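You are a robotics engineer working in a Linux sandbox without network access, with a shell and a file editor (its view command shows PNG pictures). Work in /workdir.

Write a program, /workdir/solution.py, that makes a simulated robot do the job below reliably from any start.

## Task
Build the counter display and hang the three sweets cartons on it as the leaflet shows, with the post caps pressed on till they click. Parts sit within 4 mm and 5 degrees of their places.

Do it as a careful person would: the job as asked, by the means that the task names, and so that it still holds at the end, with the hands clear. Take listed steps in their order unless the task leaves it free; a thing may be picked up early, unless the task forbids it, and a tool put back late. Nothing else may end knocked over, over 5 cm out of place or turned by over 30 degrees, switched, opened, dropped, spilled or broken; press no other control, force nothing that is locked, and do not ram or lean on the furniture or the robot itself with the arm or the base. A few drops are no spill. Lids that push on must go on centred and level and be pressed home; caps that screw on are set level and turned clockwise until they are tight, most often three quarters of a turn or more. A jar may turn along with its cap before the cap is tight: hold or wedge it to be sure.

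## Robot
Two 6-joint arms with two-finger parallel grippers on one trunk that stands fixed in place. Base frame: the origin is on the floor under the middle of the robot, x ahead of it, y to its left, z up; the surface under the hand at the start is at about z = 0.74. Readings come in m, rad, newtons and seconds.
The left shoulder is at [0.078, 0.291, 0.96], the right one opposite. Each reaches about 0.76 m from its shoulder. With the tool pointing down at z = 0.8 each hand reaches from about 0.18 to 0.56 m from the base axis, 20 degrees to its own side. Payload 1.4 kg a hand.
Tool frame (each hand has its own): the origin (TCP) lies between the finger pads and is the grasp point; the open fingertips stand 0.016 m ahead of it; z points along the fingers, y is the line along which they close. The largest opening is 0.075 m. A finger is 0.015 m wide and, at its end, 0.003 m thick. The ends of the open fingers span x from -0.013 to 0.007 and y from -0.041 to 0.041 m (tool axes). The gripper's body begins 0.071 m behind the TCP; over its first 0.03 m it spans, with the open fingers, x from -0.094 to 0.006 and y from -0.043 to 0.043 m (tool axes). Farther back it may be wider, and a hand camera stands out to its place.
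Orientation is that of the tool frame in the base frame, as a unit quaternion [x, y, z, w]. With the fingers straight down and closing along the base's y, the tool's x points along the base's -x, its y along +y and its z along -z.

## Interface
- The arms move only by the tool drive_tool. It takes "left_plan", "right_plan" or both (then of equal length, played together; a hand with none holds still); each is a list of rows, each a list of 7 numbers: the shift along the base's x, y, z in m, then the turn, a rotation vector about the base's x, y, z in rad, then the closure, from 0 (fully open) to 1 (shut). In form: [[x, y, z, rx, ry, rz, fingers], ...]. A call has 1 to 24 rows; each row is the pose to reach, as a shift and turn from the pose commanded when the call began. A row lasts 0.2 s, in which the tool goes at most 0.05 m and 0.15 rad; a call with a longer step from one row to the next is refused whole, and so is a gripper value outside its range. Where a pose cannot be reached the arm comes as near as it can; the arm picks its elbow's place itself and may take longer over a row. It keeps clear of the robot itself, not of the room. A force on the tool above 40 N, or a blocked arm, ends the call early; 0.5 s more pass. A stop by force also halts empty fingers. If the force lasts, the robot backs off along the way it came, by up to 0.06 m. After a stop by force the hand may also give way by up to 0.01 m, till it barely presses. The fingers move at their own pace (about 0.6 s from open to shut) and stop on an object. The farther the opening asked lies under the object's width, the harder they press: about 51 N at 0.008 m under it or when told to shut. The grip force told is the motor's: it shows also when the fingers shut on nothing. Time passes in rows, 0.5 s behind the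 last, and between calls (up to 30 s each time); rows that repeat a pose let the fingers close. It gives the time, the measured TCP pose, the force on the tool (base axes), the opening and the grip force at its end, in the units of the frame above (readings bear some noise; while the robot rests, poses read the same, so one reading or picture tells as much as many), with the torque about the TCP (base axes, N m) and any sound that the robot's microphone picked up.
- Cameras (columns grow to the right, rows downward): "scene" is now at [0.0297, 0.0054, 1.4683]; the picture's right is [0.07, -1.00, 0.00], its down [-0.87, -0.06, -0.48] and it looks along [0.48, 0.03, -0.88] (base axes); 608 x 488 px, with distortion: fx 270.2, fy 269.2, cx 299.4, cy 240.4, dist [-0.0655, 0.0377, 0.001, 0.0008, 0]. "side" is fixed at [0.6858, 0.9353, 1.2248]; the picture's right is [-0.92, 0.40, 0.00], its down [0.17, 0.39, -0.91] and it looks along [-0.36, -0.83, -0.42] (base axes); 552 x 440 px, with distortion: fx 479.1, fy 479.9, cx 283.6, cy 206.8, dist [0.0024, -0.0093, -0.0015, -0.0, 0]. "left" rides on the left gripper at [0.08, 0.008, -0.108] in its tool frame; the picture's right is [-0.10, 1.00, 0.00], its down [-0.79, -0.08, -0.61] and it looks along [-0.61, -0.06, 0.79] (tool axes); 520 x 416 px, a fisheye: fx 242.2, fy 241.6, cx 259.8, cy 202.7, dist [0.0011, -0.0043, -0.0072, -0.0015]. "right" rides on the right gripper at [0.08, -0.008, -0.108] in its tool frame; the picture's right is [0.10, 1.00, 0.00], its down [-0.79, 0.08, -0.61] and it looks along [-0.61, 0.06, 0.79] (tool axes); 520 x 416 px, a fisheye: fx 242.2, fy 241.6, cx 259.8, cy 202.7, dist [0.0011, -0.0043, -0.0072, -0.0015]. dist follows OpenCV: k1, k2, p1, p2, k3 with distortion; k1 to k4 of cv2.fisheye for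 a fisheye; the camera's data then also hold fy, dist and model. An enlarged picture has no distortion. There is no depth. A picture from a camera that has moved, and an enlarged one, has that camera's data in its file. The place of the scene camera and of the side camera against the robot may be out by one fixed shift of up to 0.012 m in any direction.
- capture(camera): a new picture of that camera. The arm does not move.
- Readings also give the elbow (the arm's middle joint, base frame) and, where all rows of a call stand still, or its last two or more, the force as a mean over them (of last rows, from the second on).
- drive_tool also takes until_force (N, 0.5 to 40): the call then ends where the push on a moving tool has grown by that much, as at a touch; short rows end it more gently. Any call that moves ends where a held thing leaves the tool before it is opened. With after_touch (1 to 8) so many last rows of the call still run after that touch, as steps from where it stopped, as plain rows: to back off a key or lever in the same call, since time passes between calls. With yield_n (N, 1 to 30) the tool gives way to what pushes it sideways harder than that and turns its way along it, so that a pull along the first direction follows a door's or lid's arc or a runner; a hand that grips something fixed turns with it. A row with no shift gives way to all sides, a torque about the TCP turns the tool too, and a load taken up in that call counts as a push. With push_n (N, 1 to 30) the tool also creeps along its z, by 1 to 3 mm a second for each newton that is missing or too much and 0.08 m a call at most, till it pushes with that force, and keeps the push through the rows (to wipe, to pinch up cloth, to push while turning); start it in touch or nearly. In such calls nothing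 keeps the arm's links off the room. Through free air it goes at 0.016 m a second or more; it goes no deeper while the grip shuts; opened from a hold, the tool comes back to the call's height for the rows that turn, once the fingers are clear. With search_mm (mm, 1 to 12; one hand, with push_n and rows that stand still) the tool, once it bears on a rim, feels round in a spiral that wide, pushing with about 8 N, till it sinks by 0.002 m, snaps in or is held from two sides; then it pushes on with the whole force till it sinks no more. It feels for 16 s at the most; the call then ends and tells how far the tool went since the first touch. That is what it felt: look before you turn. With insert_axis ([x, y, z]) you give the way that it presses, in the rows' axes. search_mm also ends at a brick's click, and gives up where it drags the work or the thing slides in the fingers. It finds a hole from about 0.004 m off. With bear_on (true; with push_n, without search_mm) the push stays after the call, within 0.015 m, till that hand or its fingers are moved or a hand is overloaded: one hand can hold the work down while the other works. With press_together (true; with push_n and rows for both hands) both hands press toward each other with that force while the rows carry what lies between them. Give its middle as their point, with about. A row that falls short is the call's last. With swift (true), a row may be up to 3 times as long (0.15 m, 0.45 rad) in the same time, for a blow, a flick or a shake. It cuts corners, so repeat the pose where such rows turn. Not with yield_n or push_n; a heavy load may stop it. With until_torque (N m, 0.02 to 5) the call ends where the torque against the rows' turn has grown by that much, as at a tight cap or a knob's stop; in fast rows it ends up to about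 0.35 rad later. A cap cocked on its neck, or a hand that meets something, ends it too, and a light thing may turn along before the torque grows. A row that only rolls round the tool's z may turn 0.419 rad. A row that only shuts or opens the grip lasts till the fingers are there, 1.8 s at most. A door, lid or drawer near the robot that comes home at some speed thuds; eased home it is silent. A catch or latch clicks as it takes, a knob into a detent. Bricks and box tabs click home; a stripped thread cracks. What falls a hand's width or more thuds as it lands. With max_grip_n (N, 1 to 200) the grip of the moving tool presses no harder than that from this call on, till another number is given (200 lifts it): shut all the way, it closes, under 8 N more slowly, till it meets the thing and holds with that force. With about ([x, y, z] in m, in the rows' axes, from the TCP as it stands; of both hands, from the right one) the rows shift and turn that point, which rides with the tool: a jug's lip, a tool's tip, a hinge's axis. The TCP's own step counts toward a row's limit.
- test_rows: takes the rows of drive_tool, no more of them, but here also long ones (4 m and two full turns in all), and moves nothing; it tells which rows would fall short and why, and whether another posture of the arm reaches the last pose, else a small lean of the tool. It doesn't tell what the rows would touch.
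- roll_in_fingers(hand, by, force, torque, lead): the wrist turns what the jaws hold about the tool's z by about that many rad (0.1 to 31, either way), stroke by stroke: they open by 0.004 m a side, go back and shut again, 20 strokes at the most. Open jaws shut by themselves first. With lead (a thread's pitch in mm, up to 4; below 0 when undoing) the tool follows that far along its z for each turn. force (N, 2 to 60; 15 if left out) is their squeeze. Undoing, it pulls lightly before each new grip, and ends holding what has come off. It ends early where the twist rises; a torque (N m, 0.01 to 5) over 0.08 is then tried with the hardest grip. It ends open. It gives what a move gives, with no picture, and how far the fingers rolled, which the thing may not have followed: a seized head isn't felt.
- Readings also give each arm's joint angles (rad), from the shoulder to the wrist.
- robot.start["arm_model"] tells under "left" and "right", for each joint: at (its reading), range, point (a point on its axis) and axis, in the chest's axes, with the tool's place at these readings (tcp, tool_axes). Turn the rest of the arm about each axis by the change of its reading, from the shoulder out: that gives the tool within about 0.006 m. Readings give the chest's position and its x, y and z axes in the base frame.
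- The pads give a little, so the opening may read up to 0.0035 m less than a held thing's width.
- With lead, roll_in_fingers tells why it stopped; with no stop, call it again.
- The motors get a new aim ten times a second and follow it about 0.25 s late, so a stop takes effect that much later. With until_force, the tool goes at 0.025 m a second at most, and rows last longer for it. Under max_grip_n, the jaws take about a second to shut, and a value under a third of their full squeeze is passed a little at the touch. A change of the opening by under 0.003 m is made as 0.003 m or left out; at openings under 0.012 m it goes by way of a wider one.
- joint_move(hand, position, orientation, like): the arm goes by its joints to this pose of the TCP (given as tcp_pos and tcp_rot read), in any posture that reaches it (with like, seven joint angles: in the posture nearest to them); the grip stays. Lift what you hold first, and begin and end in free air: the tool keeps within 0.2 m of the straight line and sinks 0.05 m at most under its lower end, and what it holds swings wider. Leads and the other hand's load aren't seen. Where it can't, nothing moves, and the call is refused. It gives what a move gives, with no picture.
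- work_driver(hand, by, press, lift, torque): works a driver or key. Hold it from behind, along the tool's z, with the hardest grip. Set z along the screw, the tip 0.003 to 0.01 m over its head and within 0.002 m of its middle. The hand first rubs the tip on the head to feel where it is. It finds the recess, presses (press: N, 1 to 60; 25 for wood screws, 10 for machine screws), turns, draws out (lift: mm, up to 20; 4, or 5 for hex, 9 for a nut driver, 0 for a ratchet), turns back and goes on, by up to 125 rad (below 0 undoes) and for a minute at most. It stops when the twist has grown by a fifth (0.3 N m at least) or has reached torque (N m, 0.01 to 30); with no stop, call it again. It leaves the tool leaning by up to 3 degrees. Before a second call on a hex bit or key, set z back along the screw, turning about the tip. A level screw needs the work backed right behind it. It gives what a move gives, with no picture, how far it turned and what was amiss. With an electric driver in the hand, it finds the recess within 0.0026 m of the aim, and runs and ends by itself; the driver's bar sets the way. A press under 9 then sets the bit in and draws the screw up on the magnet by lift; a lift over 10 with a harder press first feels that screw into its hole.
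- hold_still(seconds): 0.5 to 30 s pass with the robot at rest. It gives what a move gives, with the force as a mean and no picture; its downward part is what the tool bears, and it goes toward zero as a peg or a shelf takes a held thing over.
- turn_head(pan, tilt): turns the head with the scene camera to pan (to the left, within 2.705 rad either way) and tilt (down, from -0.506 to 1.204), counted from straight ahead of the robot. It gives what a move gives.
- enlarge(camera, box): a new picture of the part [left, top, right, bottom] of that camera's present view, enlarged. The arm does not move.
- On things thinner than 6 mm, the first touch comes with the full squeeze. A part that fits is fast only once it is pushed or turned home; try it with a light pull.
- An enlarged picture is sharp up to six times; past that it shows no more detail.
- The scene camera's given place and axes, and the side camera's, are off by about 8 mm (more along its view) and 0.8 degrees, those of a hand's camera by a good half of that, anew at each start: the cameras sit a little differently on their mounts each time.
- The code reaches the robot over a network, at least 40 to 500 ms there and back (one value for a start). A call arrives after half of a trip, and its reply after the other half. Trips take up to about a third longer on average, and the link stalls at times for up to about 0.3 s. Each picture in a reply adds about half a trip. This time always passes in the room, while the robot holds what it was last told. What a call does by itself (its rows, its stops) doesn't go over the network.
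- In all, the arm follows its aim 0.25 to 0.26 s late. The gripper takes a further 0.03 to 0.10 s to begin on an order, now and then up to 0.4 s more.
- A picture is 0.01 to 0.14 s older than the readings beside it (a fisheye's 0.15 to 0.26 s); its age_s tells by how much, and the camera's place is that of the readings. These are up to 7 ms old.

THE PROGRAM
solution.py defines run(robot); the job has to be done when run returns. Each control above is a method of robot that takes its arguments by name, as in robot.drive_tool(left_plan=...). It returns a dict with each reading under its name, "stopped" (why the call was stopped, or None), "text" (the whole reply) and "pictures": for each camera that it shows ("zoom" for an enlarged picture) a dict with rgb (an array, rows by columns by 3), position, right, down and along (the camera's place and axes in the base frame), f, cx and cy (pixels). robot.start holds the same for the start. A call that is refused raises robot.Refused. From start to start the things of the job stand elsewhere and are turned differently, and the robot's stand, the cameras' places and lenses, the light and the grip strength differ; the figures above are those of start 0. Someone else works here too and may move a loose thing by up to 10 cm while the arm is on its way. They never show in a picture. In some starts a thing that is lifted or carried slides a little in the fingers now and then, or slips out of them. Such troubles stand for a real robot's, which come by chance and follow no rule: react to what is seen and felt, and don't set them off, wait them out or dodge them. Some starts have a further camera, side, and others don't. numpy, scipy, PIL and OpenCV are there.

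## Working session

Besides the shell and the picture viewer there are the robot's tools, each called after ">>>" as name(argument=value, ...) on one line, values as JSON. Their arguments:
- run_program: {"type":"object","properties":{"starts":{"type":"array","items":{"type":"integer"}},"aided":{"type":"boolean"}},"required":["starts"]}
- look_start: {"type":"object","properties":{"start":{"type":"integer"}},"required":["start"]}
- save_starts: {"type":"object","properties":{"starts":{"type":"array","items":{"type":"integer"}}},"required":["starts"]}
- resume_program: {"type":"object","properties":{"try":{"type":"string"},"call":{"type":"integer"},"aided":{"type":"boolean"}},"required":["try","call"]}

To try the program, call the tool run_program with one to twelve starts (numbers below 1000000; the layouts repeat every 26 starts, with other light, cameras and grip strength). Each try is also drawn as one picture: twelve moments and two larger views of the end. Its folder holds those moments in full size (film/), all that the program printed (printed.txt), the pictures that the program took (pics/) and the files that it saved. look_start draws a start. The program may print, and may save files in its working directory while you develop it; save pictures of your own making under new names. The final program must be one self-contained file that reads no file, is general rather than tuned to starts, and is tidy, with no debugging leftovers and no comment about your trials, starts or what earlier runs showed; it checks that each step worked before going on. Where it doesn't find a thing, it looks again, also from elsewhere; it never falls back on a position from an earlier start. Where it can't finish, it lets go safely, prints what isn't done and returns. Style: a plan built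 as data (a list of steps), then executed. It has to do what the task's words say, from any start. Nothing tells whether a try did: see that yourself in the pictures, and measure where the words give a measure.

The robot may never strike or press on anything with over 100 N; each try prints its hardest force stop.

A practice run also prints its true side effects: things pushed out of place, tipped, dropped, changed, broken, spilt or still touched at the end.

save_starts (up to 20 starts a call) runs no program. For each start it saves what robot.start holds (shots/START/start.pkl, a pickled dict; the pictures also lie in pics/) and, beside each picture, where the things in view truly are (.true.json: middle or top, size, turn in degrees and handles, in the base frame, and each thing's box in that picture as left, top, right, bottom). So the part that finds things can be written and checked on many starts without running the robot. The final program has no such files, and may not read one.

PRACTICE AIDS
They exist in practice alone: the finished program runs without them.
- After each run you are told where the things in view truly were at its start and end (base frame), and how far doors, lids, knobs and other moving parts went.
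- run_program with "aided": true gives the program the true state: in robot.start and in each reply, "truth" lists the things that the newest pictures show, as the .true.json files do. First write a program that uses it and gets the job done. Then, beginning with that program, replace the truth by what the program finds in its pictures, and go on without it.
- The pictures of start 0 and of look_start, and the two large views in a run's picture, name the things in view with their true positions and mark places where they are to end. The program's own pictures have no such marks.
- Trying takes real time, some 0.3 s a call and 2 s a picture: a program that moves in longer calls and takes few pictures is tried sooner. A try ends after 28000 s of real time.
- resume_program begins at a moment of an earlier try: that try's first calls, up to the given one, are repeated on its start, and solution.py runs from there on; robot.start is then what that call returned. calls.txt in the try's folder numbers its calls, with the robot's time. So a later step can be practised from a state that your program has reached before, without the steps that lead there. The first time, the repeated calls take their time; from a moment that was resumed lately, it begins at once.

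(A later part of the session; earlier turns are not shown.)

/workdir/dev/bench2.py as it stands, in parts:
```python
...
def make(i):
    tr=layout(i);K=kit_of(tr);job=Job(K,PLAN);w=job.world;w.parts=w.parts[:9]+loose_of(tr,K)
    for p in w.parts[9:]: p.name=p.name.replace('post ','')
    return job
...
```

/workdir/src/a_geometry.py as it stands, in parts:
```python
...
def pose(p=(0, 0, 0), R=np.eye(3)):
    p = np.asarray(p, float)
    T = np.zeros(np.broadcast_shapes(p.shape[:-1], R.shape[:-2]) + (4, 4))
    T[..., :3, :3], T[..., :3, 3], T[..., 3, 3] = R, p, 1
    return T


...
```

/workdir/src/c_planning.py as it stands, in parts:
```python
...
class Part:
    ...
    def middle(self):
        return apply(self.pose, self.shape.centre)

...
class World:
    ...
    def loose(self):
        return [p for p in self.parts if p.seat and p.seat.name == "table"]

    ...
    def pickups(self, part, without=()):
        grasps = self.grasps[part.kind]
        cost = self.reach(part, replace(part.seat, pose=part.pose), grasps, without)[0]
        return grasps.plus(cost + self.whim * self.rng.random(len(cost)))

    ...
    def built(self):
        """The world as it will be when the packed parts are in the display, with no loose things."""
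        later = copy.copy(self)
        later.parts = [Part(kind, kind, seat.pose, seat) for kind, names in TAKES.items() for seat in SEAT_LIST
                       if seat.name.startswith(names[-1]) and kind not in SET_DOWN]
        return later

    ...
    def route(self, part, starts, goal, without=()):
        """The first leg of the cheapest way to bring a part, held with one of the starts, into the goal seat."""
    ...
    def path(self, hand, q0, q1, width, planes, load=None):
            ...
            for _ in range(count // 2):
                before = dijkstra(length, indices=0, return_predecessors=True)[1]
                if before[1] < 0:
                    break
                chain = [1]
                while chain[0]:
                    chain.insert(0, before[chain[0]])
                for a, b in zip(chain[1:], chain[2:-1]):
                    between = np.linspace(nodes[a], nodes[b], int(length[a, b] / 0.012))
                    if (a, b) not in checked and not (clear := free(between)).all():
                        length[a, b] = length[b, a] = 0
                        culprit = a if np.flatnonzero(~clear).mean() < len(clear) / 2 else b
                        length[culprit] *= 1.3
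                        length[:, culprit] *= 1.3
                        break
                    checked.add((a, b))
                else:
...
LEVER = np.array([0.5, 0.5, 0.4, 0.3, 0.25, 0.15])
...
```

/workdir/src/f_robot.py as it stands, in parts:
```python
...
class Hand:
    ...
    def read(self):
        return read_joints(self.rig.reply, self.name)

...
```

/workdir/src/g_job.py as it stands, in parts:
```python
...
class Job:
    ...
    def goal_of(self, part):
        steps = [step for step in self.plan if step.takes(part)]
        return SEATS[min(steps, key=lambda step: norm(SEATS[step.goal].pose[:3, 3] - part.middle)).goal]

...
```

```bash
cd /workdir; cat src/f_robot.py
```

```text
from e_finding import *  # DEV
from tracing import TRACE  # DEV


# ---------------------------------------------------------------- moving and looking

class Trouble(Exception):
    """A step did not go as planned; the job looks again and goes on from what it finds."""


def read_joints(reply, name):
    return np.array(reply[name + "_joint angles"])[[0, 1, 3, 4, 5, 6]]


class Hand:
    """One arm with its gripper and camera. Poses are true ones, in the kit frame."""

    def __init__(self, rig, index):
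        self.rig, self.index, self.name = rig, index, HANDS[index]
        self.arm = rig.world.arms[index]
        start = rig.robot.start
        told = self.arm.shoulder @ links(self.arm.side, read_joints(start, self.name))[-1]
        self.calibration = Calibration(self.arm, inv(told) @ Picture(start["pictures"][self.name]).told)
        self.local = np.eye(4)      # what the last picture showed beyond the calibration
        self.aim = self.read        # the readings that the arm would come to if nothing held it back
        self.closure = 0.0
        self.part = self.grasp = None

    def reading(self, what):
        return self.rig.reply[f"{self.name}_{what}"]

    @property
    def read(self):
        return read_joints(self.rig.reply, self.name)

    @property
    def joints(self):
        return self.calibration.true_joints(self.read)

    @property
    def tool(self):
        return self.local @ self.calibration.tool(self.read)

    @property
    def load(self):
        return self.part and (self.part.shape, inv(self.grasp.tool))

    def bodies(self):
        return self.arm.bodies(self.joints, self.reading("width"))

    def drive(self, postures, **options):
        """Goes through true postures, a row each; tells why it stopped, if it did."""
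        reads = np.array([self.aim] + [self.calibration.read_joints(q) for q in postures])
        told = links(self.arm.side, reads)[-1]
        for first in range(0, len(postures), 24):
            rows = step_between(told[first], told[first + 1:first + 25])
            plan = np.c_[rows, np.full(len(rows), self.closure)].tolist()
            stopped = self.rig.call("drive_tool", **{self.name + "_plan": plan}, **options)["stopped"]
            self.aim = self.read if stopped else reads[first + len(rows)]
            if stopped:
                break
        TRACE.drove(self, postures, options)  # DEV
        if self.part:
            self.part.pose = self.tool @ inv(self.grasp.tool)
        for hand in self.rig.hands:
            hand.feel()
        return stopped

    def feel(self):
        if self.part and self.reading("width") < self.grasp.width * 0.4:
            part, self.part, self.grasp = self.part, None, None
            part.lose()
            raise Trouble(f"the {part.name} slipped out of the {self.name} hand")

    def slide(self, *stops, step=0.012, **options):
        """Goes straight to each of the tool poses in turn."""
        stops = (self.local @ self.calibration.tool(self.aim), *stops)
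        poses = np.concatenate([[*straight(a, b, step, 0.08), b] for a, b in zip(stops, stops[1:])])
        return self.drive(self.arm.solve(inv(self.local) @ poses), **options)

    def off(self, T, points=np.zeros((1, 3))):
        """How far points that ride with the tool are, at the most, from where tool pose T would put them."""
        return norm(apply(self.tool, points) - apply(T, points), axis=1).max()

    def settle(self, T, tolerance, points=np.zeros((1, 3))):
        """Takes up what the soft joints leave over, in free air."""
        for _ in range(3):
            if self.off(T, points) < tolerance:
                break
            self.aim = self.read
            self.slide(T)

    def press(self, T, force):
        """Stays at tool pose T and bears down with a force, by leading each soft joint as far as it will give."""
        q = self.arm.solve(inv(self.local) @ T)
        heights = self.arm.frames(q + 1e-5 * np.eye(7, 6, -1))[-1][:, 2, 3]
        lead = -force * (heights[1:] - heights[0]) / 1e-5 / STIFFNESS
        return self.drive(np.linspace(self.calibration.true_joints(self.aim), q + lead, 4)[1:])

    def travel(self, q, width=None):
        """Goes to a posture round everything that is in the way; the fingers take the opening meanwhile."""
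        other = self.rig.hands[1 - self.index]
        self.local, self.aim = np.eye(4), self.read
        planes = planes_of(self.rig.world.bodies([self.part]) + other.bodies())
        widest = max(self.reading("width"), width or 0)
        path = self.rig.world.path(self.index, self.joints, q, widest, planes, self.load)
        if path is None or self.arm.slack(q) < 0 or self.arm.gap(q[None], width or widest, planes, self.load)[0] < -2 * MM:
            raise Trouble(f"no free way for the {self.name} arm")
        if width is not None:
            self.closure = 1 - width / OPEN
        postures = []
        for a, b in zip(path, path[1:]):
            fine = self.arm.frames(np.linspace(a, b, 41))[-1]
            steps = step_between(fine[:-1], fine[1:])
            rate = max(norm(steps[:, :3], axis=1).max() / 0.045, norm(steps[:, 3:], axis=1).max() / 0.138, np.abs(b - a).max() / 10)
            n = int(40 * rate) + 1
            postures += [a + (b - a) * t / n for t in (0.4, *(np.arange(n - 1) + 1.3), n - 0.15, n)]
        stopped = self.drive(postures)
        miss = norm(step_between(self.tool, self.arm.frames(q)[-1])[:3])
        if stopped or miss > 0.02:
            raise Trouble(f"the {self.name} arm did not get through: {stopped}")

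    def travel_to(self, T, width=None):
        self.travel(self.arm.solve(T), width)

    def park(self):
        if not self.part and np.abs(self.joints - PARKED).max() > 0.15:
            self.travel(PARKED)

    def withdraw(self):
        """Parks an empty hand. If it has just lost a part or finds no free way, it first feels its way back and up."""
        if not self.part and self.closure == 1:
            self.feel_away()
            self.fingers(0.7)
        try:
            self.park()
        except Trouble:
            self.feel_away()
            self.park()

    def feel_away(self):
        self.aim = self.read
        self.slide(at(z=15) @ self.tool @ at(z=-35), until_force=8)

    def fingers(self, closure, **options):
        self.closure = closure
        self.rig.call("drive_tool", **{self.name + "_plan": [[0] * 6 + [closure]]}, **options)

    def take(self, part, grasp):
        self.fingers(1, max_grip_n=float(grasp.force))
        if not grasp.width - 0.004 < self.reading("width") < grasp.width + 0.003 or self.reading("width") < 0.0015:
            self.fingers(1 - opening(grasp.width) / OPEN)
            return False
        self.part, self.grasp = part, replace(grasp, cost=np.zeros(()))
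        part.seat = None
        return True

    def let_go(self):
        width, self.part, self.grasp = self.grasp.width, None, None
        self.fingers(1 - opening(width) / OPEN)


class Rig:
    """The robot with both hands and the head camera, and what is known of the things before it."""

    def __init__(self, robot):
        self.robot, self.reply, self.clicks = robot, robot.start, 0
        self.fold_arms()
        self.call("turn_head", pan=0, tilt=0.95)
        self.head_picture = self.capture("scene")
        kit = find_foot(self.head_picture)
        self.world = World(kit)
        self.world.parts = [Part(name, kind, SEATS[seat].pose, SEATS[seat], colour) for name, kind, colour, seat in PACKED]
        self.head = inv(kit) @ self.head_picture.told
        self.fit_head([self.head_picture], np.r_[sigmas(8, 0.8)[:5], 2 * DEG])
        kit = self.head_picture.told @ inv(self.head)
        self.world.place(pose([*kit[:2, 3], MAT_Z * MM], rot(Z, np.arctan2(kit[1, 0], kit[0, 0]))))
        self.hands = [Hand(self, i) for i in (0, 1)]
        self.mat = {name: mat_colour(self.head_picture, self.head, self.world.standing()) for name in ("scene", *HANDS)}

    def call(self, control, **arguments):
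        try:
            reply = getattr(self.robot, control)(**arguments)
        except self.robot.Refused as refusal:
            raise Trouble(f"{control} was refused: {refusal}")
        if "left_width" in reply:
            self.reply = reply
        self.clicks += any(sound in str(reply.get("heard")) for sound in ("snap", "click"))
        TRACE.call(self, control, arguments, reply)  # DEV
        return reply

    def fold_arms(self):
        """Swings both arms out to the sides, high over the table and out of the head's view."""
        plans = {}
        for name, side in zip(HANDS, (1, -1)):
            T = links(side, np.linspace(read_joints(self.reply, name), PARKED, 23))[-1]
            plans[name + "_plan"] = np.c_[step_between(T[0], T[1:]), np.zeros(22)].tolist()
        self.call("drive_tool", **plans)

    def capture(self, camera):
        return Picture(self.call("capture", camera=camera)["pictures"][camera])

    def enlarge(self, camera, whole, points):
        """An enlarged picture round points, which are given in the camera's frame."""
        uv = whole.project(points).clip(0, whole.size)
        width = np.clip((np.ptp(uv, axis=0) * [1, 1.25]).max() * 1.15 + 10, whole.size[0] / 6, whole.size[0])
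        half = np.array([0.5, 0.4]) * width
        middle = ((uv.min(0) + uv.max(0)) / 2).clip(half, whole.size - half)
        box = np.r_[middle - half, middle + half].astype(int).tolist()
        return Picture(self.call("enlarge", camera=camera, box=box)["pictures"]["zoom"])

    def arms(self):
        return [body for hand in self.hands for body in hand.bodies()]

    def fit_head(self, pics, doubt):
        shapes, poses = zip(*self.world.bodies(self.world.loose()))
        fit = fit_edges(pics, shapes, lambda x: ([twist(x) @ self.head] * len(pics), np.array(poses)), np.diag(doubt**2))
        if fit.match.mean() < 0.3:
            raise Trouble("the kit is not to be seen on the table")
        self.head = twist(fit.x) @ self.head

    def tiles(self):
        """The whole work top in enlarged pictures from the head."""
        return [self.enlarge("scene", self.head_picture, apply(inv(self.head), np.array(rect(span(120, x), span(150, y), 20)) * MM))
                for x in (-120, 150) for y in (-430, -145, 145, 430)]

    def head_views(self, pics):
        return [View(pic, self.head, self.arms(), self.mat["scene"]) for pic in pics]

    def look(self, hand, doubts=(), spots=(), unsure=()):
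        """Fits the hand's camera, and each part in doubts (part: covariance about its middle), to new pictures.

        spots are groups of points to enlarge, with the hand's camera and with the head's. Parts in unsure are left out.
        Gives how well each doubted part matches, and the views.
        """
        calibration, doubts, world = hand.calibration, dict(doubts), self.world
        whole = self.capture(hand.name)
        read = joints_for(hand.arm.side, inv(hand.arm.shoulder) @ whole.told @ inv(calibration.told_mount))
        camera, J, scatter = calibration.expect(read)
        if hand.part:
            hand.part.pose = camera @ inv(calibration.mount) @ inv(hand.grasp.tool)
        parts = list(doubts) + [p for p in world.parts if p not in doubts and p not in unsure and p.pose is not None]
        own = hand.bodies()
        bodies = [(p.shape.bare() if p in world.loose() and p not in doubts else p.shape, p.pose) for p in parts]
        bodies += world.furniture() + self.hands[1 - hand.index].bodies() + own
        shapes, poses = [b[0] for b in bodies], np.array([b[1] for b in bodies])
        riding = [k for k, p in enumerate(parts) if p is hand.part] + list(range(len(bodies) - len(own), len(bodies)))
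        centres = pose(np.array([p.shape.centre for p in doubts]).reshape(-1, 3))

        def enlarged(name, picture, eye):
            found = []
            for points in spots:
                seen = apply(inv(eye), points)
                shown = picture.shows(seen)
                if (shown & ~hidden(points, eye[:3, 3], planes_of(self.arms()))).mean() > 0.15:
                    found.append(self.enlarge(name, picture, seen[shown]))
            return found

        near, far = [whole] + enlarged(hand.name, whole, camera), enlarged("scene", self.head_picture, self.head)

        def place(x):
            moves = twist(x.reshape(-1, 6))
            T = poses.copy()
            T[:len(doubts)] = T[:len(doubts)] @ centres @ moves[2:] @ inv(centres)
            T[riding] = camera @ moves[0] @ inv(camera) @ T[riding]
            return [camera @ moves[0]] * len(near) + [self.head @ moves[1]] * len(far), T

        prior = block_diag(2 * (J @ calibration.cov @ J.T + scatter), np.diag(sigmas(0.3, 0.02) ** 2), *doubts.values())
        fit = fit_edges(near + far, shapes, place, prior)
        cameras, found = place(fit.x)
        calibration.update(J, scatter, prior[:6, :6], fit.x[:6], np.linalg.inv(fit.information)[:6, :6])
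        tool = cameras[0] @ inv(calibration.mount)
        hand.local = tool @ inv(calibration.tool(read))
        quality = {part: fit.quality(k) for k, part in enumerate(doubts)}
        for k, part in enumerate(doubts):
            if quality[part] > SURE:
                part.pose = found[k]
                if part is hand.part:
                    hand.grasp = replace(hand.grasp, tool=inv(part.pose) @ tool)
        colour = mat_colour(whole, cameras[0], world.standing() + self.arms())
        self.mat[hand.name] = self.mat[hand.name] if colour is None else colour
        TRACE.look(self, hand, near + far, cameras, shapes, poses, found, fit, doubts, quality)  # DEV
        return quality, [View(pic, cameras[0], self.arms(), self.mat[hand.name]) for pic in near] + self.head_views(far)


SURE = 0.3      # the share of a part's edges that must show for it to count as seen
PACKED = [("foot", "foot", "black", "mat"),
          *[("post", "post", "blue", f"holder {i}") for i in (0, 1)],
          ("plain pegboard", "plain", "blue", "rack plain"),
          ("notched pegboard", "notched", "white", "rack notched"),
          *[("hook", "hook", "metal", f"rail {i}") for i in (0, 1, 2)],
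          ("sign", "sign", "red", "rack sign")]
```

```bash
cd /workdir; cat src/g_job.py
```

```text
from f_robot import *  # DEV


# ---------------------------------------------------------------- keeping track of the parts

# Left-hand tool poses in the base frame (mm, then lean, heading and roll in degrees); the right hand's are mirrored.
LOOKOUTS = [(300, 250, 1000, 0, 0, 0), (350, 200, 970, 20, -50, 20), (330, 120, 980, 10, 40, -50), (380, 280, 960, 5, -20, -70)]
FOUND = 0.15


def ball(middle, radius):
    return middle + radius * np.vstack([np.zeros(3), np.eye(3), -np.eye(3)])


def nearest_same(part, T, like):
    """Pose T, turned so that the part looks the same and comes nearest to the pose like."""
    return max((T @ same for same in SAME[part.kind]), key=lambda S: np.trace(S[:3, :3].T @ like[:3, :3]))


def doubt(part, frame, spread):
    """Covariance of a part's pose about its middle, from the spread of its shifts and turns in a frame of its own."""
    middle = inv(frame) @ pose(part.shape.centre)
    J = untwist(inv(middle) @ twist(1e-5 * np.eye(6)) @ middle).T / 1e-5 * spread
    return J @ J.T


def in_fingers(hand):
    return doubt(hand.part, hand.grasp.tool, sigmas((4, 1, 4), (1.2, 5, 1.2)))


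def in_place(part):
    """How a part may sit in its fixture or in the display."""
    shift, angle = {"foot": (0.7, 0.15), "post": (0.7, 0.7), "hook": (1.5, 1.5), "cap": (1.5, 2), "carton": (4, 4)}.get(part.kind, (1.5, 1))
    return doubt(part, np.eye(4), sigmas(shift, angle))


class Eyes:
    """Finds the parts and measures where they are."""

    def __init__(self, rig):
        self.rig, self.world, self.hands = rig, rig.world, rig.hands

    def lookout(self, hand, k):
        x, y, z, lean, heading, roll = LOOKOUTS[k]
        side = hand.arm.side
        T = inv(self.world.kit) @ at(x, side * y, z, rot(Z, side * heading * DEG) @ rot(Y, -lean * DEG) @ rot(Z, side * roll * DEG) @ DOWN)
        if hand.arm.gap(hand.arm.solve(T)[None], OPEN, self.world.planes(hand.index))[0] < 0.02:
            return []
        hand.travel_to(T)
        return self.rig.look(hand)[1]

    def survey(self):
        """Finds the head's place and the loose things, and learns each arm's errors."""
        tiles = self.rig.tiles()
        self.rig.fit_head(tiles, sigmas(3, 0.5))
        views = self.rig.head_views(tiles)
        self.locate_lost(views)
        for hand in self.hands:
            views += [view for k in range(len(LOOKOUTS)) for view in self.lookout(hand, k)]
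            hand.park()
        for part in self.world.loose():
            self.recognise(part, views)
        self.locate_lost(views)

    def lost(self):
        return [p for p in self.world.parts if p.pose is None]

    def locate_lost(self, views):
        """Looks for each lost part in the seats of its kind, and lying anywhere."""
        for part in self.lost():
            bodies = self.world.standing()
            seats = self.world.free_seats(part)
            options = [(*confirm(part, self.world.as_built(seat).pose, views, bodies), seat) for seat in seats]
            if not any(score > 2 * FOUND for score, _, _ in options):
                options.append((*search(part, views, bodies), None))
            score, T, seat = max(options, key=lambda option: option[0])
            if score > FOUND:
                part.lay(T, seat)
            TRACE.found(self, part)  # DEV

    def recognise(self, part, views):
        """Finds a loose part anew near where it was; if it is not there, it counts as lost."""
        score, T = identify(part, part.middle, views, self.world.standing([part]))
        if score > FOUND:
            part.lay(nearest_same(part, T, part.pose))
        else:
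            part.lose()
        TRACE.found(self, part, score, views)  # DEV

    def gone(self, part, view):
        """Whether a view shows bare ground where a loose part should be."""
        patch = view.patch(part, part.middle, 1.7 * part.shape.radius, self.world.standing([part]))
        return part.colour != "metal" and outline_votes(part.shape, part.pose[None], [patch])[0] < -0.2

    def glance(self):
        """Looks whether the loose things are still where they were, and finds those that are not."""
        view, = self.rig.head_views([self.rig.capture("scene")])
        moved = [part for part in self.world.loose() if self.gone(part, view)]
        for part in moved:
            TRACE.say("gone", part.name)  # DEV
            part.lose()
        if moved:
            self.find_lost()

    def find_lost(self):
        """Searches from the head, then from the free hands."""
        for hand in self.hands:
            hand.park()
        views = self.rig.head_views(self.rig.tiles())
        for part in self.world.loose():
            if any(self.gone(part, view) for view in views):
                self.recognise(part, views)
        self.locate_lost(views)
        for hand in self.hands if not any(hand.part for hand in self.hands) else ():
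            for k in range(len(LOOKOUTS)):
                if self.lost():
                    views += self.lookout(hand, k)
                    self.locate_lost(views)
            hand.park()

    def measure(self, hand, part, point):
        """Looks closely at a part that the hand is about to take at point, or has just left."""
        if part.seat.name == "table":
            self.recognise(part, self.rig.look(hand, spots=[ball(part.middle, min(part.shape.radius * 1.4, 0.1))], unsure=[part])[1])
        elif not any(self.rig.look(hand, {part: wide * in_place(part)}, [ball(point, 0.04)])[0][part] > SURE for wide in (1, 16)):
            part.lose()
        if part.pose is None:
            raise Trouble(f"the {part.name} is not where it was")

    def check_hold(self, hand, seat=None):
        """Measures how the part sits in the fingers, and where the parts stand that make the seat."""
        part, mates = hand.part, self.world.mates(seat) if seat else []
        mine, spots = apply(part.pose, part.shape.points), []
        for mate in mates:
            theirs = apply(mate.pose, mate.shape.points)
            apart = norm(mine[:, None] - theirs, axis=2)
            close = apart < apart.min() + 0.022
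            spots.append(np.vstack([mine[close.any(1)], theirs[close.any(0)]]))
        for wide, enough in ((1, 0.42), (10, SURE)):
            doubts = {part: wide * in_fingers(hand), **{mate: in_place(mate) for mate in mates}}
            if self.rig.look(hand, doubts, spots or [mine[::7]])[0][part] > enough:
                return
        raise Trouble(f"the {part.name} is not to be made out in the {hand.name} hand")


# ---------------------------------------------------------------- handling the parts

# Shifts (mm) with which one try after another aims at a seat.
NUDGES = [(0, 0), (0, 0), (0, 0.8), (0, -0.8), (0.8, 0), (-0.8, 0), (1, 1), (-1, -1)]


class Handler:
    """Picks parts up, passes them from hand to hand and puts them into seats."""

    def __init__(self, rig, eyes):
        self.rig, self.eyes, self.world, self.hands = rig, eyes, rig.world, rig.hands

    def holder(self, part):
        return next((hand for hand in self.hands if hand.part is part), None)

    def close_in(self, hand, part, grasp, back):
        """From the stand-off to the grasp; shuts the fingers."""
        T = part.pose @ grasp.tool
        hand.aim = hand.read
        stopped = hand.slide(T @ pose(0.8 * back), T, until_force=12)
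        if not stopped and hand.off(T) < 5 * MM:
            hand.settle(T, 1.3 * MM)
            if hand.take(part, grasp):
                return
        hand.slide(T @ pose(back))
        raise Trouble(f"the {hand.name} hand did not get hold of the {part.name}")

    def pick(self, hand, part, grasp):
        """Takes a part out of its seat, unless a close look shows that it lies otherwise than the grasp needs."""
        self.hands[1 - hand.index].park()
        back = self.world.reach(part, replace(part.seat, pose=part.pose), grasp[None])[1][0]
        expected = part.pose
        hand.travel_to(part.pose @ grasp.tool @ pose(back), opening(grasp.width))
        self.eyes.measure(hand, part, apply(part.pose, grasp.tool[:3, 3]))
        seat = replace(part.seat, pose=part.pose)
        if same_pose(part, expected, part.pose, 2 * MM, 2.5 * DEG) or (
                same_pose(part, expected, part.pose, 8 * MM, 12 * DEG) and np.isfinite(self.world.reach(part, seat, grasp[None])[0][0])):
            self.close_in(hand, part, grasp, back)
            hand.slide(*[T @ grasp.tool for T in seat.poses()[1:]])
            self.eyes.check_hold(hand)

    def hand_over(self, giver, leg):
        part, taker = giver.part, self.hands[1 - giver.index]
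        taker.park()
        giver.travel_to(leg.seat.pose @ giver.grasp.tool)
        self.eyes.check_hold(giver)
        back = self.world.meeting(part, leg.seat.pose, leg.taker, leg.grasp)[1]
        away = self.world.meeting(part, leg.seat.pose, leg.grasp, leg.taker)[1]
        taker.travel_to(part.pose @ leg.taker.tool @ pose(back), opening(leg.taker.width))
        spots = [ball(apply(part.pose, leg.taker.tool[:3, 3]), 0.05)]
        if self.rig.look(taker, {part: doubt(part, pose(part.shape.centre), sigmas(3, 2.5))}, spots)[0][part] < SURE:
            raise Trouble(f"the {taker.name} hand does not see the {part.name}")
        self.close_in(taker, part, leg.taker, back)
        giver.let_go()
        giver.slide(giver.tool @ pose(away))
        giver.park()
        self.eyes.check_hold(taker)

    def line_up(self, hand, seat, nudge):
        """Brings the held part to the start of its way into a seat. Gives the tool's poses along that way."""
        for _ in range(3):
            self.eyes.check_hold(hand, seat)
            way = [at(*nudge) @ T @ hand.grasp.tool for T in self.world.as_built(seat).poses()[::-1]]
            corners = apply(inv(hand.grasp.tool), hand.part.shape.corners)
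            heights = corners @ way[0][2, :3]
            near = hand.off(way[0], corners) < 7 * MM
            hand.settle(way[0], (1.2 if seat.mouth else 3) * MM, corners[heights < heights.min() + 0.02])
            if near:
                break
        return way

    def enter(self, hand, seat, way):
        """Takes the part along the way into the seat, feeling lightly at the rim first. Tells whether it went in."""
        def above():
            return (hand.tool - way[-1])[2, 3] / MM

        if seat.mouth:
            hand.slide(*way[1:-1], at(z=max(seat.mouth - 12, -1)) @ way[-1], step=0.008)
            TRACE.say("probe", round(seat.mouth - above(), 1))  # DEV
            if above() > seat.mouth - min(5, seat.mouth / 2.5):
                return False
        elif len(way) > 2:
            if hand.slide(*way[1:-1], until_force=6) or hand.off(way[-2]) > 6 * MM:
                return False
            hand.settle(way[-2], 1.3 * MM)
        if seat.name.startswith("top"):
            return self.press_on(hand, way[-1])
        stopped = hand.slide(way[-1], until_force=10)
        for force in (2, 5):
            if not stopped and above() > 2:
                hand.press(way[-1], force)
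        TRACE.say("entered", round(above(), 1))  # DEV
        return above() < 3

    def press_on(self, hand, T):
        """Presses a cap straight down, harder and harder, till it clicks."""
        clicks = self.rig.clicks
        for force in (7, 13, 17, 21, 25, 29, 33):
            hand.press(T, force)
            TRACE.say("cap", force, (1000 * step_between(T, hand.tool)).round(1), hand.reading("force"))  # DEV
            if self.rig.clicks > clicks or hand.off(T) > 0.016:
                break
        hand.part.clicked = self.rig.clicks > clicks
        hand.press(T, 0)
        return hand.part.clicked

    def put(self, hand, leg):
        """Brings the held part into a seat, lets go, backs off and looks at it."""
        part, seat = hand.part, leg.seat
        back = self.world.reach(part, seat, leg.grasp[None])[1][0]
        self.hands[1 - hand.index].park()
        hand.travel_to(self.world.as_built(seat).poses()[-1] @ hand.grasp.tool)
        for nudge in NUDGES:
            way = self.line_up(hand, seat, nudge)
            if self.enter(hand, seat, way):
                break
            hand.slide(*way[-2::-1])
        else:
            raise Trouble(f"the {part.name} does not go into place")
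        hand.let_go()
        seat = SEATS.get(seat.name, seat)
        part.lay(nearest_same(part, self.world.as_built(seat).pose, seat.pose), seat)
        point = hand.tool[:3, 3]
        hand.slide(hand.tool @ pose(back), step=0.008)
        self.eyes.measure(hand, part, point)

    def route(self, part, goal, without=()):
        hand = self.holder(part)
        return self.world.route(part, hand.grasp[None] if hand else self.world.pickups(part, without), goal, without)

    def bring(self, part, goal, leg=None):
        """Takes a part to the goal seat, by way of other seats or the other hand where one grasp will not do."""
        for _ in range(12):
            hand = self.holder(part)
            if not leg or hand and not (hand.index == leg.grasp.hand
                                        and same_pose(part, inv(hand.grasp.tool), inv(leg.grasp.tool), 2 * MM, 3 * DEG)):
                leg = self.route(part, goal)
            TRACE.leg(self, part, leg)  # DEV
            if leg is None:
                raise Trouble(f"no way to bring the {part.name} there")
            if not hand:
                self.pick(self.hands[leg.grasp.hand], part, leg.grasp)
                leg = leg if self.holder(part) else None
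            elif leg.taker is not None:
                self.hand_over(hand, leg)
            else:
                self.put(hand, leg)
                if leg.final:
                    return
                leg = None
        raise Trouble(f"the {part.name} does not get any nearer")

    def get_rid(self, hand):
        """Puts down whatever the hand holds, wherever it can."""
        if hand.part and (leg := self.world.riddance(hand.part, hand.grasp)):
            self.put(hand, leg)


# ---------------------------------------------------------------- the job

@dataclass(frozen=True)
class Step:
    words: str
    kind: str
    goal: str
    colour: str = None

    def takes(self, part):
        return part.kind == self.kind and self.colour in (None, part.colour)


PLAN = [
    Step("the left post into the foot", "post", "socket 0"),
    Step("the right post into the foot", "post", "socket 1"),
    Step("the plain pegboard into the grooves", "plain", "grooves plain"),
    Step("the notched pegboard into the grooves", "notched", "grooves notched"),
    Step("the left hook into its notch", "hook", "notch 0"),
    Step("the middle hook into its notch", "hook", "notch 1"),
    Step("the right hook into its notch", "hook", "notch 2"),
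    Step("the sign into the grooves", "sign", "grooves sign"),
    Step("the left cap onto its post", "cap", "top 0"),
    Step("the right cap onto its post", "cap", "top 1"),
    Step("the red carton onto the left hook", "carton", "peg 0", "red"),
    Step("the yellow carton onto the middle hook", "carton", "peg 1", "yellow"),
    Step("the pink carton onto the right hook", "carton", "peg 2", "pink"),
]
MOST_SETBACKS = 8


class Job:
    def __init__(self, robot, plan):
        self.plan, self.finished, self.checks = plan, set(), collections.Counter()
        self.rig = Rig(robot)
        self.world, self.hands = self.rig.world, self.rig.hands
        self.eyes = Eyes(self.rig)
        self.handler = Handler(self.rig, self.eyes)
        self.world.parts += [Part(f"{step.colour} carton", "carton", None, None, step.colour) for step in plan if step.colour]
        self.world.parts += [Part("cap", "cap", None, None, "black") for step in plan if step.kind == "cap"]

    def undone(self):
        return [step for step in self.plan if step not in self.finished or not self.world.in_seat(step.goal)]

    def sits_well(self, part):
        TRACE.say("sits", part.name, (step_between(self.world.as_built(part.seat).pose @ pose(part.shape.centre), nearest_same(part, part.pose, part.seat.pose) @ pose(part.shape.centre)) / sigmas(1, 1)).round(1))  # DEV
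        return part.clicked if part.kind == "cap" else same_pose(part, self.world.as_built(part.seat).pose, part.pose, 3.5 * MM, 4.5 * DEG)

    def goal_of(self, part):
        steps = [step for step in self.plan if step.takes(part)]
        return SEATS[min(steps, key=lambda step: norm(SEATS[step.goal].pose[:3, 3] - part.middle)).goal]

    def put_aside(self, part, helps=lambda: True):
        """Moves a loose part to a better place, one at which helps() holds."""
        T, seat = part.pose, part.seat
        for leg in self.world.asides(part, self.goal_of(part)):
            part.lay(leg.seat.pose)
            good = helps()
            part.lay(T, seat)
            if good:
                self.handler.bring(part, leg.seat, replace(leg, final=True))
                return True
        return False

    def clear_behind(self):
        """Moves the loose things that the display would shut in."""
        later = self.world.built()
        for part in self.world.loose():
            if part.kind in SET_DOWN and part.middle[0] > -0.06 and len(later.pickups(part)) < min(10, len(self.world.pickups(part))):
                TRACE.say("behind", part.name)  # DEV
                self.put_aside(part)

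    def clear_way(self, part, goal):
        """Moves a loose thing that stands in the way of a part."""
        others = [p for p in self.world.loose() if p is not part and p.kind in SET_DOWN]
        others.sort(key=lambda p: min(norm(p.middle - part.middle), norm(p.middle - goal.pose[:3, 3])))
        for count in (1, 2, 3):
            for group in itertools.combinations(others[:5 - count // 2], count):
                if self.handler.route(part, goal, group):
                    for blocker in group:
                        TRACE.say("blocker", blocker.name)  # DEV
                        if self.put_aside(blocker, lambda: self.handler.route(part, goal, [p for p in group if p is not blocker])):
                            return
        raise Trouble(f"there is no way to get at the {part.name}")

    def candidates(self, step):
        """The parts that could be used for a step, the handiest first."""
        used = [self.world.in_seat(other.goal) for other in self.finished if other is not step]
        spare = [p for p in self.world.parts if step.takes(p) and p not in used]
        if any(p.pose is None for p in spare):
            self.eyes.find_lost()
        spare = [p for p in spare if p.pose is not None]
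        if not spare:
            raise Trouble(f"no {step.kind} is to be found")
        return sorted(spare, key=lambda p: (p is not self.world.in_seat(step.goal), self.handler.holder(p) is None, -p.middle[1]))

    def do(self, step):
        """Works on a step: it is finished only once the part has been seen to sit well."""
        goal, part = SEATS[step.goal], self.world.in_seat(step.goal)
        self.finished.discard(step)
        if part and step.takes(part):
            self.checks[step] += 1
            if self.sits_well(part) or self.checks[step] > 2 and part.kind != "cap":
                return self.finished.add(step)
        for hand in self.hands:
            if hand.part and not step.takes(hand.part):
                self.handler.get_rid(hand)
        self.eyes.glance()
        if step.kind in ("post", "plain") and not any(hand.part for hand in self.hands):
            self.clear_behind()
        parts = self.candidates(step)
        if self.world.in_seat(step.goal) is not part:
            return
        for part in parts:
            if leg := self.handler.route(part, goal):
                return self.handler.bring(part, goal, leg)
            if hand := self.handler.holder(part):
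                return self.handler.get_rid(hand)
        self.clear_way(parts[0], goal)

    def inspect(self):
        """Looks the finished display over from the head, with the hands out of the way."""
        for hand in self.hands:
            hand.park()
        views = self.rig.head_views([self.rig.enlarge("scene", self.rig.head_picture, apply(inv(self.rig.head), ball(at(z=140)[:3, 3], 0.15)))])
        for part in [self.world.in_seat(step.goal) for step in self.plan if step.kind == "carton"]:
            score = confirm(part, part.pose, views, self.world.standing([part]))[0]
            TRACE.found(self, part)  # DEV
            if score < FOUND:
                part.lose()
                raise Trouble(f"the {part.name} no longer hangs on its hook")

    def recover(self):
        """Gets the free hands clear, and finds what has been lost."""
        for hand in self.hands:
            hand.withdraw()
        if self.eyes.lost():
            self.eyes.find_lost()

    def execute(self):
        """Does the first step that is still to do, again and again, and gives up after too many setbacks on one."""
        setbacks = collections.Counter()
        chores = [self.eyes.survey]
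        while max(setbacks.values(), default=0) < MOST_SETBACKS:
            step = next(iter(self.undone()), None)
            self.world.whim = 0.5 * setbacks[step]
            try:
                if chores:
                    chores.pop()()
                elif step:
                    setbacks[step] or TRACE.save(self, str(self.plan.index(step)))  # DEV
                    setbacks[step] += 0.5
                    self.do(step)
                else:
                    return self.inspect()
            except Trouble as trouble:
                print(f"Setback: {trouble}.")
                TRACE.say("TROUBLE", trouble)  # DEV
                setbacks[step] += 0.5
                chores.append(self.recover)

    def leave(self):
        """Puts down what is held and takes the hands away."""
        for hand in self.hands:
            for action in (lambda: self.handler.get_rid(hand), hand.withdraw):
                with contextlib.suppress(Trouble):
                    action()


def run(robot):
    try:
        job = Job(robot, PLAN)
    except Trouble as trouble:
        return print(f"Nothing is done: {trouble}.")
    job.execute()
    job.leave()
    for step in job.undone():
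        print(f"Not done: {step.words}.")
```

```bash
cd /workdir; cat dev/bench2.py dev/tracing.py dev/main_dev.py dev/main_resume.py dev/draw.py dev/f3.py; ls runs | tail -5
```

```text
# whole job logic with a perfect fake robot
from bench1 import loose_of,layout,kit_of
import sys,time
from g_job import *
import g_job,f_robot,tracing
log=[]
class Quiet:
    def __getattr__(s,k): return lambda *a,**kw:None
    def say(s,*a):
        if a[0] in('behind','blocker','TROUBLE'): log.append('<%s>'%' '.join(map(str,a)))
    def leg(s,h,part,leg):
        if leg is not None and h.holder(part) and (not leg.final or leg.cost>4): log.append('%s:%s>%s(%.0f)'%(part.name.split()[0],HANDS[leg.grasp.hand][0],leg.seat.name,leg.cost))
g_job.TRACE=f_robot.TRACE=Quiet()
class FCal:
    def __init__(s,arm): s.arm=arm
    def true_joints(s,r): return r
    def read_joints(s,r): return r
    def tool(s,r): return s.arm.frames(r)[-1]
class FHand(Hand):
    read=None
    def __init__(s,rig,i):
        s.rig,s.index,s.name,s.arm=rig,i,HANDS[i],rig.world.arms[i];s.calibration=FCal(s.arm);s.local=np.eye(4);s.read=s.aim=PARKED;s.closure=0;s.part=s.grasp=None;s.w=None
    def reading(s,w): return s.w if s.closure==1 else (1-s.closure)*OPEN
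    def drive(s,postures,**o):
        s.read=s.aim=postures[-1];s.rig.rows+=len(postures)+2.5*(1+len(postures)//24)
        if s.part: s.part.pose=s.tool@inv(s.grasp.tool)
    def press(s,T,f): s.rig.clicks+=1
    def fingers(s,c,**o): s.closure=c
    def take(s,part,g): s.w=float(g.width);return Hand.take(s,part,g)
class FRig:
    def __init__(s,K):
        s.world=World(K);s.world.parts=[Part(n,k,SEATS[t].pose,SEATS[t],c) for n,k,c,t in PACKED];s.hands=[FHand(s,0),FHand(s,1)];s.clicks=0;s.rows=0
    def look(s,h,doubts=(),spots=(),unsure=()): s.rows+=8;return {p:1 for p in doubts},[]
g_job.Rig=FRig
for m in ('survey','glance','recognise'): setattr(Eyes,m,lambda *a:None)
Job.inspect=lambda s:[h.park() for h in s.hands]
def make(i):
    tr=layout(i);K=kit_of(tr);job=Job(K,PLAN);w=job.world;w.parts=w.parts[:9]+loose_of(tr,K)
    for p in w.parts[9:]: p.name=p.name.replace('post ','')
    return job
if __name__=='__main__':
    for i in map(int,sys.argv[1:]):
        log.clear();t=time.time();job=make(i);job.execute();K=job.world.kit
        print(i,'(%.3f %.2f)'%tuple(K[:2,3]),'%.0fs rows %.0fs'%(time.time()-t,job.rig.rows*.2),*log,'UNDONE %s'%job.undone()[0].goal if job.undone() else '',flush=True)
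import sys,os,time,pickle,copy
from draw import *
NAMES={'post':'grooved post','plain':'plain pegboard','notched':'notched pegboard','sign':'header sign','hook':'display hook','cap':'post cap','carton':'sweets carton','foot':'stand foot'}
class Trace:
    def __init__(s): s.n=0;s.k=0;s.t0=time.time();s.truth=[];s.K=None;s.f=None;s.t=0
    def say(s,*a):
        if s.f is None: s.f=open('trace.txt','a',buffering=1)
        print('[%d %.0f/%.0f]'%(s.n,s.t,time.time()-s.t0),*a,file=s.f)
    def call(s,rig,control,args,reply):
        s.n+=1;s.t=reply.get('time_s',s.t)
        with open('replies.pkl','ab') as f: pickle.dump((s.n,control,args,{k:v for k,v in reply.items() if k!='pictures'},{c:{k:v for k,v in d.items() if k!='rgb'} for c,d in reply.get('pictures',{}).items()}),f)
        if reply.get('truth'):
            s.truth=reply['truth']
            if s.K is None:
                c=[t['centre'] for t in s.truth if t['name']=='plain pegboard']
                if c: s.K=pose([c[0][0]+.03,c[0][1]-.315,.749])
        if control=='drive_tool':
            h='left' if 'left_plan' in args else 'right';o={k:v for k,v in args.items() if 'plan' not in k}
            snd=[l for l in reply['text'].split('\n') if 'sound' in l.lower() or 'heard' in l.lower()]
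            if o or reply['stopped'] or snd: s.say('   drive',h,len(args[h+'_plan']),o,'F',reply[h+'_force'],'w',reply[h+'_width'],reply[h+'_finger_force'],reply['stopped'] or '',*snd)
    def drove(s,hand,postures,options):
        s.last=step_between(hand.arm.frames(postures[-1])[-1],hand.arm.frames(hand.joints)[-1])
        s.say('      miss',hand.name[0],len(postures),(s.last[:3]*1000).round(1).tolist(),(s.last[3:]/DEG).round(1).tolist(),'dq',((hand.joints-postures[-1])/DEG).round(2).tolist())
    def err(s,part):
        if s.K is None or part.pose is None: return ''
        c=apply(part.pose,part.shape.centre+([0,0,0] if part.kind!='foot' else [0,0,-.0016]))
        ts=[t for t in s.truth if NAMES[part.kind] in t['name'] and 'tilt' in t]
        if not ts: return ''
        t=min(ts,key=lambda t:norm(apply(inv(s.K),t['centre'])-c))
        yaw=(np.arctan2(part.pose[1,1],part.pose[0,1])/DEG-t['yaw']+90)%180-90
        return 'ERR%s yaw%.0f tilt %.0f/%d'%((1000*(c-apply(inv(s.K),t['centre']))).round(1).tolist(),yaw,np.arccos(part.pose[2,2].clip(-1,1))/DEG,t['tilt'])
    def look(s,rig,hand,pics,cameras,shapes,poses,found,fit,doubts,quality):
        s.k+=1;sd=np.sqrt(np.diag(np.linalg.inv(fit.information)))
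        u=np.array([1e3]*3+[57.3]*3);f=lambda v:'['+' '.join('%.1f'%a for a in v*u)+']'
        out='look%03d %s m%.2f/%d cam%s'%(s.k,hand.name[0],fit.match.mean() if len(fit.match) else 0,len(fit.match),f(fit.x[:6]))
        for k,p in enumerate(doubts): out+=' | %s q%.2f d%s %s'%(p.kind,quality[p],f(fit.x[12+6*k:18+6*k]),s.err(p))
        s.say(out);os.makedirs('looks',exist_ok=True)
        tile([overlay(p,c,shapes,found,1,range(len(doubts)),text='%d'%s.k) for p,c in zip(pics,cameras)],len(pics),'looks/%03d.jpg'%s.k)
        light=[]
        for p in pics: q=copy.copy(p);q.smooth=None;light.append(q)
        pickle.dump(dict(pics=light,cameras=cameras,poses=poses,found=found,kinds=[p.kind for p in doubts],doubts=list(doubts.values()),hand=hand.index,read=hand.read,tool=hand.tool,width=hand.reading('width'),
            world=[(p.kind,p.pose,p.seat and p.seat.name,p.colour) for p in rig.world.parts],truth=s.truth,K=s.K,mat=rig.mat,mount=hand.calibration.mount,joints=[h.joints for h in rig.hands],bases=[h.arm.base for h in rig.hands],kit=rig.world.kit),open('looks/%03d.pkl'%s.k,'wb'))
    def found(s,job,part,score=None,views=()):
        import e_finding
        s.say('found',part.name,None if part.pose is None else (1000*apply(part.pose,part.shape.centre)).round().tolist(),s.err(part),' '.join('%.2f*%.2f(t%.0f)'%(*d[:2],np.arccos(d[4][2,2])/DEG) for d in sorted(e_finding.DEBUG,key=lambda d:-d[0]*d[1])[:3]))
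        best=sorted(e_finding.DEBUG,key=lambda d:-d[0]*d[1])[:1]
        for d in best:
            os.makedirs('looks',exist_ok=True);s.k+=1
            tile([overlay(v.pic,v.camera,[part.shape],[d[4]],1,[0],text='%d'%s.k) for v in d[5]],len(d[5]),'looks/%03d.jpg'%s.k)
        e_finding.DEBUG.clear()
    def leg(s,job,part,leg):
        if leg is None: return s.say('leg',part.name,None)
        g=leg.grasp;s.say('leg',part.name,'%.1f'%leg.cost,HANDS[g.hand],'at',(1000*g.tool[:3,3]).round().tolist(),'z',g.tool[:3,2].round(2).tolist(),'w%.0f'%(g.width*1000),'->',leg.seat.name,(1000*leg.seat.pose[:3,3]).round().tolist())
    def save(s,job,name):
        robot=job.rig.robot;job.rig.robot=None;reply=job.rig.reply;job.rig.reply=None
        pickle.dump((job,s.K,s.n),open('state_%s.pkl'%name,'wb'));job.rig.robot=robot;job.rig.reply=reply;s.say('STATE',name,'call',s.n)
    def load(s,robot,path):
        job,s.K,s.n=pickle.load(open(path,'rb'));job.rig.robot=robot;job.rig.reply=robot.start;return job
TRACE=Trace()
import sys; sys.path[:0]=['/workdir/src','/workdir/dev']
from g_job import *
import sys; sys.path[:0]=['/workdir/src','/workdir/dev']
from g_job import *
def run(robot):
    path,last=open('/workdir/dev/resume.txt').read().split()
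    job=TRACE.load(robot,'/workdir/runs/'+path);Eyes.survey=lambda self:None
    job.plan=PLAN[:int(last)];job.execute();job.leave()
import sys;sys.path[:0]=['/workdir/src']
from d_vision import *
np.set_printoptions(precision=4,suppress=True,linewidth=170)
def overlay(pic,camera,shapes,poses,k=1.0,mark=(),gam=0.7,text=''):
    im=(255*(pic.rgb[:,:,::-1]/255.)**gam).astype(np.uint8)
    im=cv2.resize(im,None,fx=k,fy=k,interpolation=cv2.INTER_CUBIC if k>=1 else cv2.INTER_AREA)
    poses=np.array(poses)
    if len(shapes):
        o,m,h=edge_pieces(pic,camera,shapes,poses,chunk=10,most=20)
        if len(o):
            uv=pic.project(apply(inv(camera)@poses[o],np.stack([m-h*.7,m+h*.7],1)))
            for i,(a,b) in zip(o,((uv+.5)*k-.5)*16):
                cv2.line(im,tuple(a.round().astype(int).tolist()),tuple(b.round().astype(int).tolist()),(0,255,255) if i in mark else (0,255,0),1,cv2.LINE_AA,4)
    cv2.putText(im,text,(3,13),0,.45,(0,0,0),3);cv2.putText(im,text,(3,13),0,.45,(255,255,255),1)
    return im
def tile(ims,cols,out='/tmp/a.png'):
    h=max(i.shape[0] for i in ims);w=max(i.shape[1] for i in ims);rows=(len(ims)+cols-1)//cols
    M=np.zeros((rows*h,cols*w,3),np.uint8)
    for k,i in enumerate(ims): M[k//cols*h:k//cols*h+i.shape[0],k%cols*w:k%cols*w+i.shape[1]]=i
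    cv2.imwrite(out,M)
from draw import *
from bench1 import *
from e_finding import *
import pickle
ims=[]
for s in map(int,sys.argv[1:]):
    L=pickle.load(open(f'../runs/008_start{s}/log.pkl','rb'));tr=L[3][2]['truth'];K=kit_of(tr);head=pickle.load(open(f'/tmp/head{s}.pkl','rb'))
    w=World(K);w.parts=kit_parts();arms=[b for a in w.arms for b in a.bodies(PARKED,OPEN)]
    whole=Picture(L[3][2]['pictures']['scene']);mat=mat_colour(whole,head,w.bodies()[2:]+arms)
    views=[View(Picture(L[i][2]['pictures']['zoom']),head,arms,mat) for i in range(4,12)]
    truth=loose_of(tr,K)
    for kind,colour in (('carton','red'),('carton','yellow'),('carton','pink'),('cap','black'),('cap','black')):
        p=Part(kind,kind,None,None,colour);t=time.time();DEBUG.clear()
        T=search(p,views,w.bodies()[2:])
        if T is None: print(s,colour,'NOT FOUND %.1fs'%(time.time()-t),[('%.2f'%d[0],'%.2f'%d[1]) for d in DEBUG]);continue
        p.pose=T;c=apply(T,p.shape.centre)
        q=min([q for q in truth if q.kind==kind],key=lambda q:norm(apply(q.pose,q.shape.centre)-c))
        if kind=='cap': print(s,colour,(1000*(c-apply(q.pose,q.shape.centre))).round(1),'tilt %.0f/%.0f'%(np.arccos(T[2,2])/DEG,np.arccos(q.pose[2,2])/DEG),'yaw %.0f'%((np.arctan2(T[1,1],T[0,1])-np.arctan2(q.pose[1,1],q.pose[0,1]))/DEG%180),'%.1fs'%(time.time()-t),' '.join('%.2f*%.2f(%.0f/%d t%.0f)'%(*d[:4],np.arccos(d[4][2,2])/DEG) for d in sorted(DEBUG,key=lambda d:-d[0]*d[1])[:3]))
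        v=[d for d in DEBUG if d[4] is T][0][5][0];u=v.pic.project(apply(inv(head),c))
        k=1.3 if kind=='carton' else 3
        if kind=='cap': ims.append(cv2.getRectSubPix(overlay(v.pic,head,[p.shape],[T],k),(260,260),tuple(map(float,u*k))))
        w.parts.append(p)
tile(ims,7)
009_start27
010_start27
011_start27
012_start27
013_start27
```

```bash
cd /workdir; python - <<'E'
import re
s=open('src/c_planning.py').read()
s=s.replace("between = np.linspace(nodes[a], nodes[b], int(length[a, b] / 0.012))","between = np.linspace(nodes[a], nodes[b], int(norm((nodes[b] - nodes[a]) * LEVER) / 0.01) + 3)")
open('src/c_planning.py','w').write(s)
E
cat dev/bench1.py | head -30; cd dev; cat > b3.py <<'E'
from bench2 import *
for i in map(int,sys.argv[1:]):
    job=make(i);w=job.world;later=w.built()
    print(i,w.kit[:2,3].round(3))
    for p in w.loose():
        if p.middle[0]>-0.06:
            later.parts.append(p)
            t=time.time();a=later.pickups(p);b=w.pickups(p)
            leg=later.route(p,a,job.goal_of(p))
            later.parts.pop()
            print('  ',p.name,(p.middle*1000).round(),'tilt %.0f'%(np.arccos(p.pose[2,2])/DEG),len(a),len(b),leg and '%.1f'%leg.cost,'%.1fs'%(time.time()-t))
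E
timeout 550 python b3.py $(seq 0 25)
```

```text
from bench0 import *
import copy
def loose_of(truth,K):
    out=[]
    for t in truth:
        n=t['name']
        if 'carton' in n or 'cap' in n:
            kind='cap' if 'cap' in n else 'carton'
            c=apply(inv(K),t['centre']);h=7.5 if kind=='cap' else 48
            # yaw is that of the long (y) axis
            R=rot(Z,(t['yaw']-90)*DEG)@rot(Y,t['tilt']*DEG)
            T=pose(c,R)@at(z=-h)
            if t['tilt']==0: T[2,3]=0 if c[2]>h*MM-.003 else -.009
            out.append(Part(n,kind,T,resting(T),n.split()[0] if kind=='carton' else None))
    return out
def kit_parts():
    start=[('post','holder 0'),('post','holder 1'),('plain','rack plain'),('notched','rack notched'),('hook','rail 0'),('hook','rail 1'),('hook','rail 2'),('sign','rack sign')]
    return [Part(k,k,SEATS[s].pose,SEATS[s]) for k,s in start]
GOALS=['socket 0','socket 1','grooves plain','grooves notched','notch 0','notch 1','notch 2','grooves sign','top 0','top 1','peg 0','peg 1','peg 2']
def bring(w,p,goal,without=()):
    out='';held=None;total=None
    for _ in range(5):
        leg=w.route(p,held if held is not None else w.pickups(p,without),goal,without)
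        if leg is None: return None,out+' FAIL'
        total=total or leg.cost
        out+=' %s>%s'%(HANDS[leg.grasp.hand][0],'goal' if leg.final else leg.seat.name)
        held=None if leg.taker is None else replace(leg.taker[None],cost=np.zeros(1))
        p.pose=leg.seat.pose;p.seat=leg.seat
        if leg.final: p.pose=goal.pose;return total,out
    return None,out+' LOOP'
0 [0.415 0.08 ]
   cap [106.   6.   8.] tilt 0 0 13 None 0.0s
1 [0.465 0.08 ]
   pink sweets carton [ -45. -527.    8.] tilt 90 46 46 1.1 0.0s
2 [0.515 0.08 ]
   yellow sweets carton [ 226. -309.    8.] tilt 90 0 0 None 0.0s
3 [0.515 0.08 ]
   cap [ 149. -207.    8.] tilt 0 0 0 None 0.0s
4 [ 0.415 -0.07 ]
   red sweets carton [  33. -431.   48.] tilt 0 59 45 1.5 0.1s
   yellow sweets carton [ 122. -129.   48.] tilt 0 23 41 6.0 0.4s
5 [0.415 0.08 ]
   pink sweets carton [  87. -393.   48.] tilt 0 57 12 1.6 0.1s
6 [0.415 0.08 ]
   cap [ 166. -100.    3.] tilt 90 0 2 None 0.0s
7 [0.415 0.08 ]
   yellow sweets carton [ -58. -406.   48.] tilt 0 96 89 1.6 0.2s
   pink sweets carton [ 110. -396.   48.] tilt 0 56 9 2.4 0.1s
   cap [  64. -276.    8.] tilt 0 0 0 None 0.0s
8 [0.515 0.13 ]
   pink sweets carton [  56. -410.   48.] tilt 0 61 54 1.4 0.1s
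9 [ 0.515 -0.02 ]
   red sweets carton [ -15. -441.   48.] tilt 0 35 27 1.5 0.1s
   cap [109.  45.   8.] tilt 0 0 3 None 0.0s
10 [0.465 0.03 ]
   yellow sweets carton [ 122. -152.   48.] tilt 0 1 3 7.0 0.4s
   pink sweets carton [ 124. -398.   48.] tilt 0 26 19 1.3 0.1s
11 [ 0.415 -0.07 ]
   pink sweets carton [  53. -402.   48.] tilt 0 67 22 2.6 0.1s
   cap [122. -93.   8.] tilt 0 3 9 7.4 0.2s
12 [0.465 0.03 ]
   yellow sweets carton [  16. -422.   48.] tilt 0 42 42 1.4 0.1s
13 [ 0.465 -0.02 ]
14 [0.415 0.03 ]
   red sweets carton [ 130. -150.   48.] tilt 0 16 50 6.2 0.5s
   yellow sweets carton [  81. -378.   48.] tilt 0 90 30 1.4 0.1s
   cap [157.  18.   5.] tilt 23 0 0 None 0.0s
15 [0.465 0.13 ]
   cap [ 101. -147.    8.] tilt 0 1 3 8.3 0.2s
16 [0.415 0.03 ]
   cap [ 135. -178.    8.] tilt 0 4 0 2.4 0.0s
17 [0.465 0.03 ]
   red sweets carton [  63. -408.   48.] tilt 0 43 24 1.5 0.1s
   pink sweets carton [ 216. -283.    8.] tilt 90 2 0 7.2 0.3s
18 [0.415 0.08 ]
   pink sweets carton [  -5. -410.   48.] tilt 0 83 62 2.6 0.1s
   cap [ 118. -179.    8.] tilt 0 6 4 3.0 0.0s
19 [0.365 0.13 ]
   red sweets carton [ 209. -145.    8.] tilt 90 3 11 3.2 0.1s
   cap [98. 95.  8.] tilt 0 0 14 None 0.0s
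20 [0.465 0.03 ]
   yellow sweets carton [ -45. -406.   48.] tilt 0 72 70 2.7 0.1s
   pink sweets carton [  58. -412.   48.] tilt 0 64 34 1.9 0.1s
21 [ 0.465 -0.07 ]
22 [ 0.415 -0.02 ]
   pink sweets carton [  72. -394.   48.] tilt 0 33 17 3.1 0.1s
23 [0.465 0.03 ]
24 [0.465 0.13 ]
   red sweets carton [ 124. -159.   48.] tilt 0 1 0 6.9 0.2s
25 [ 0.515 -0.02 ]
```

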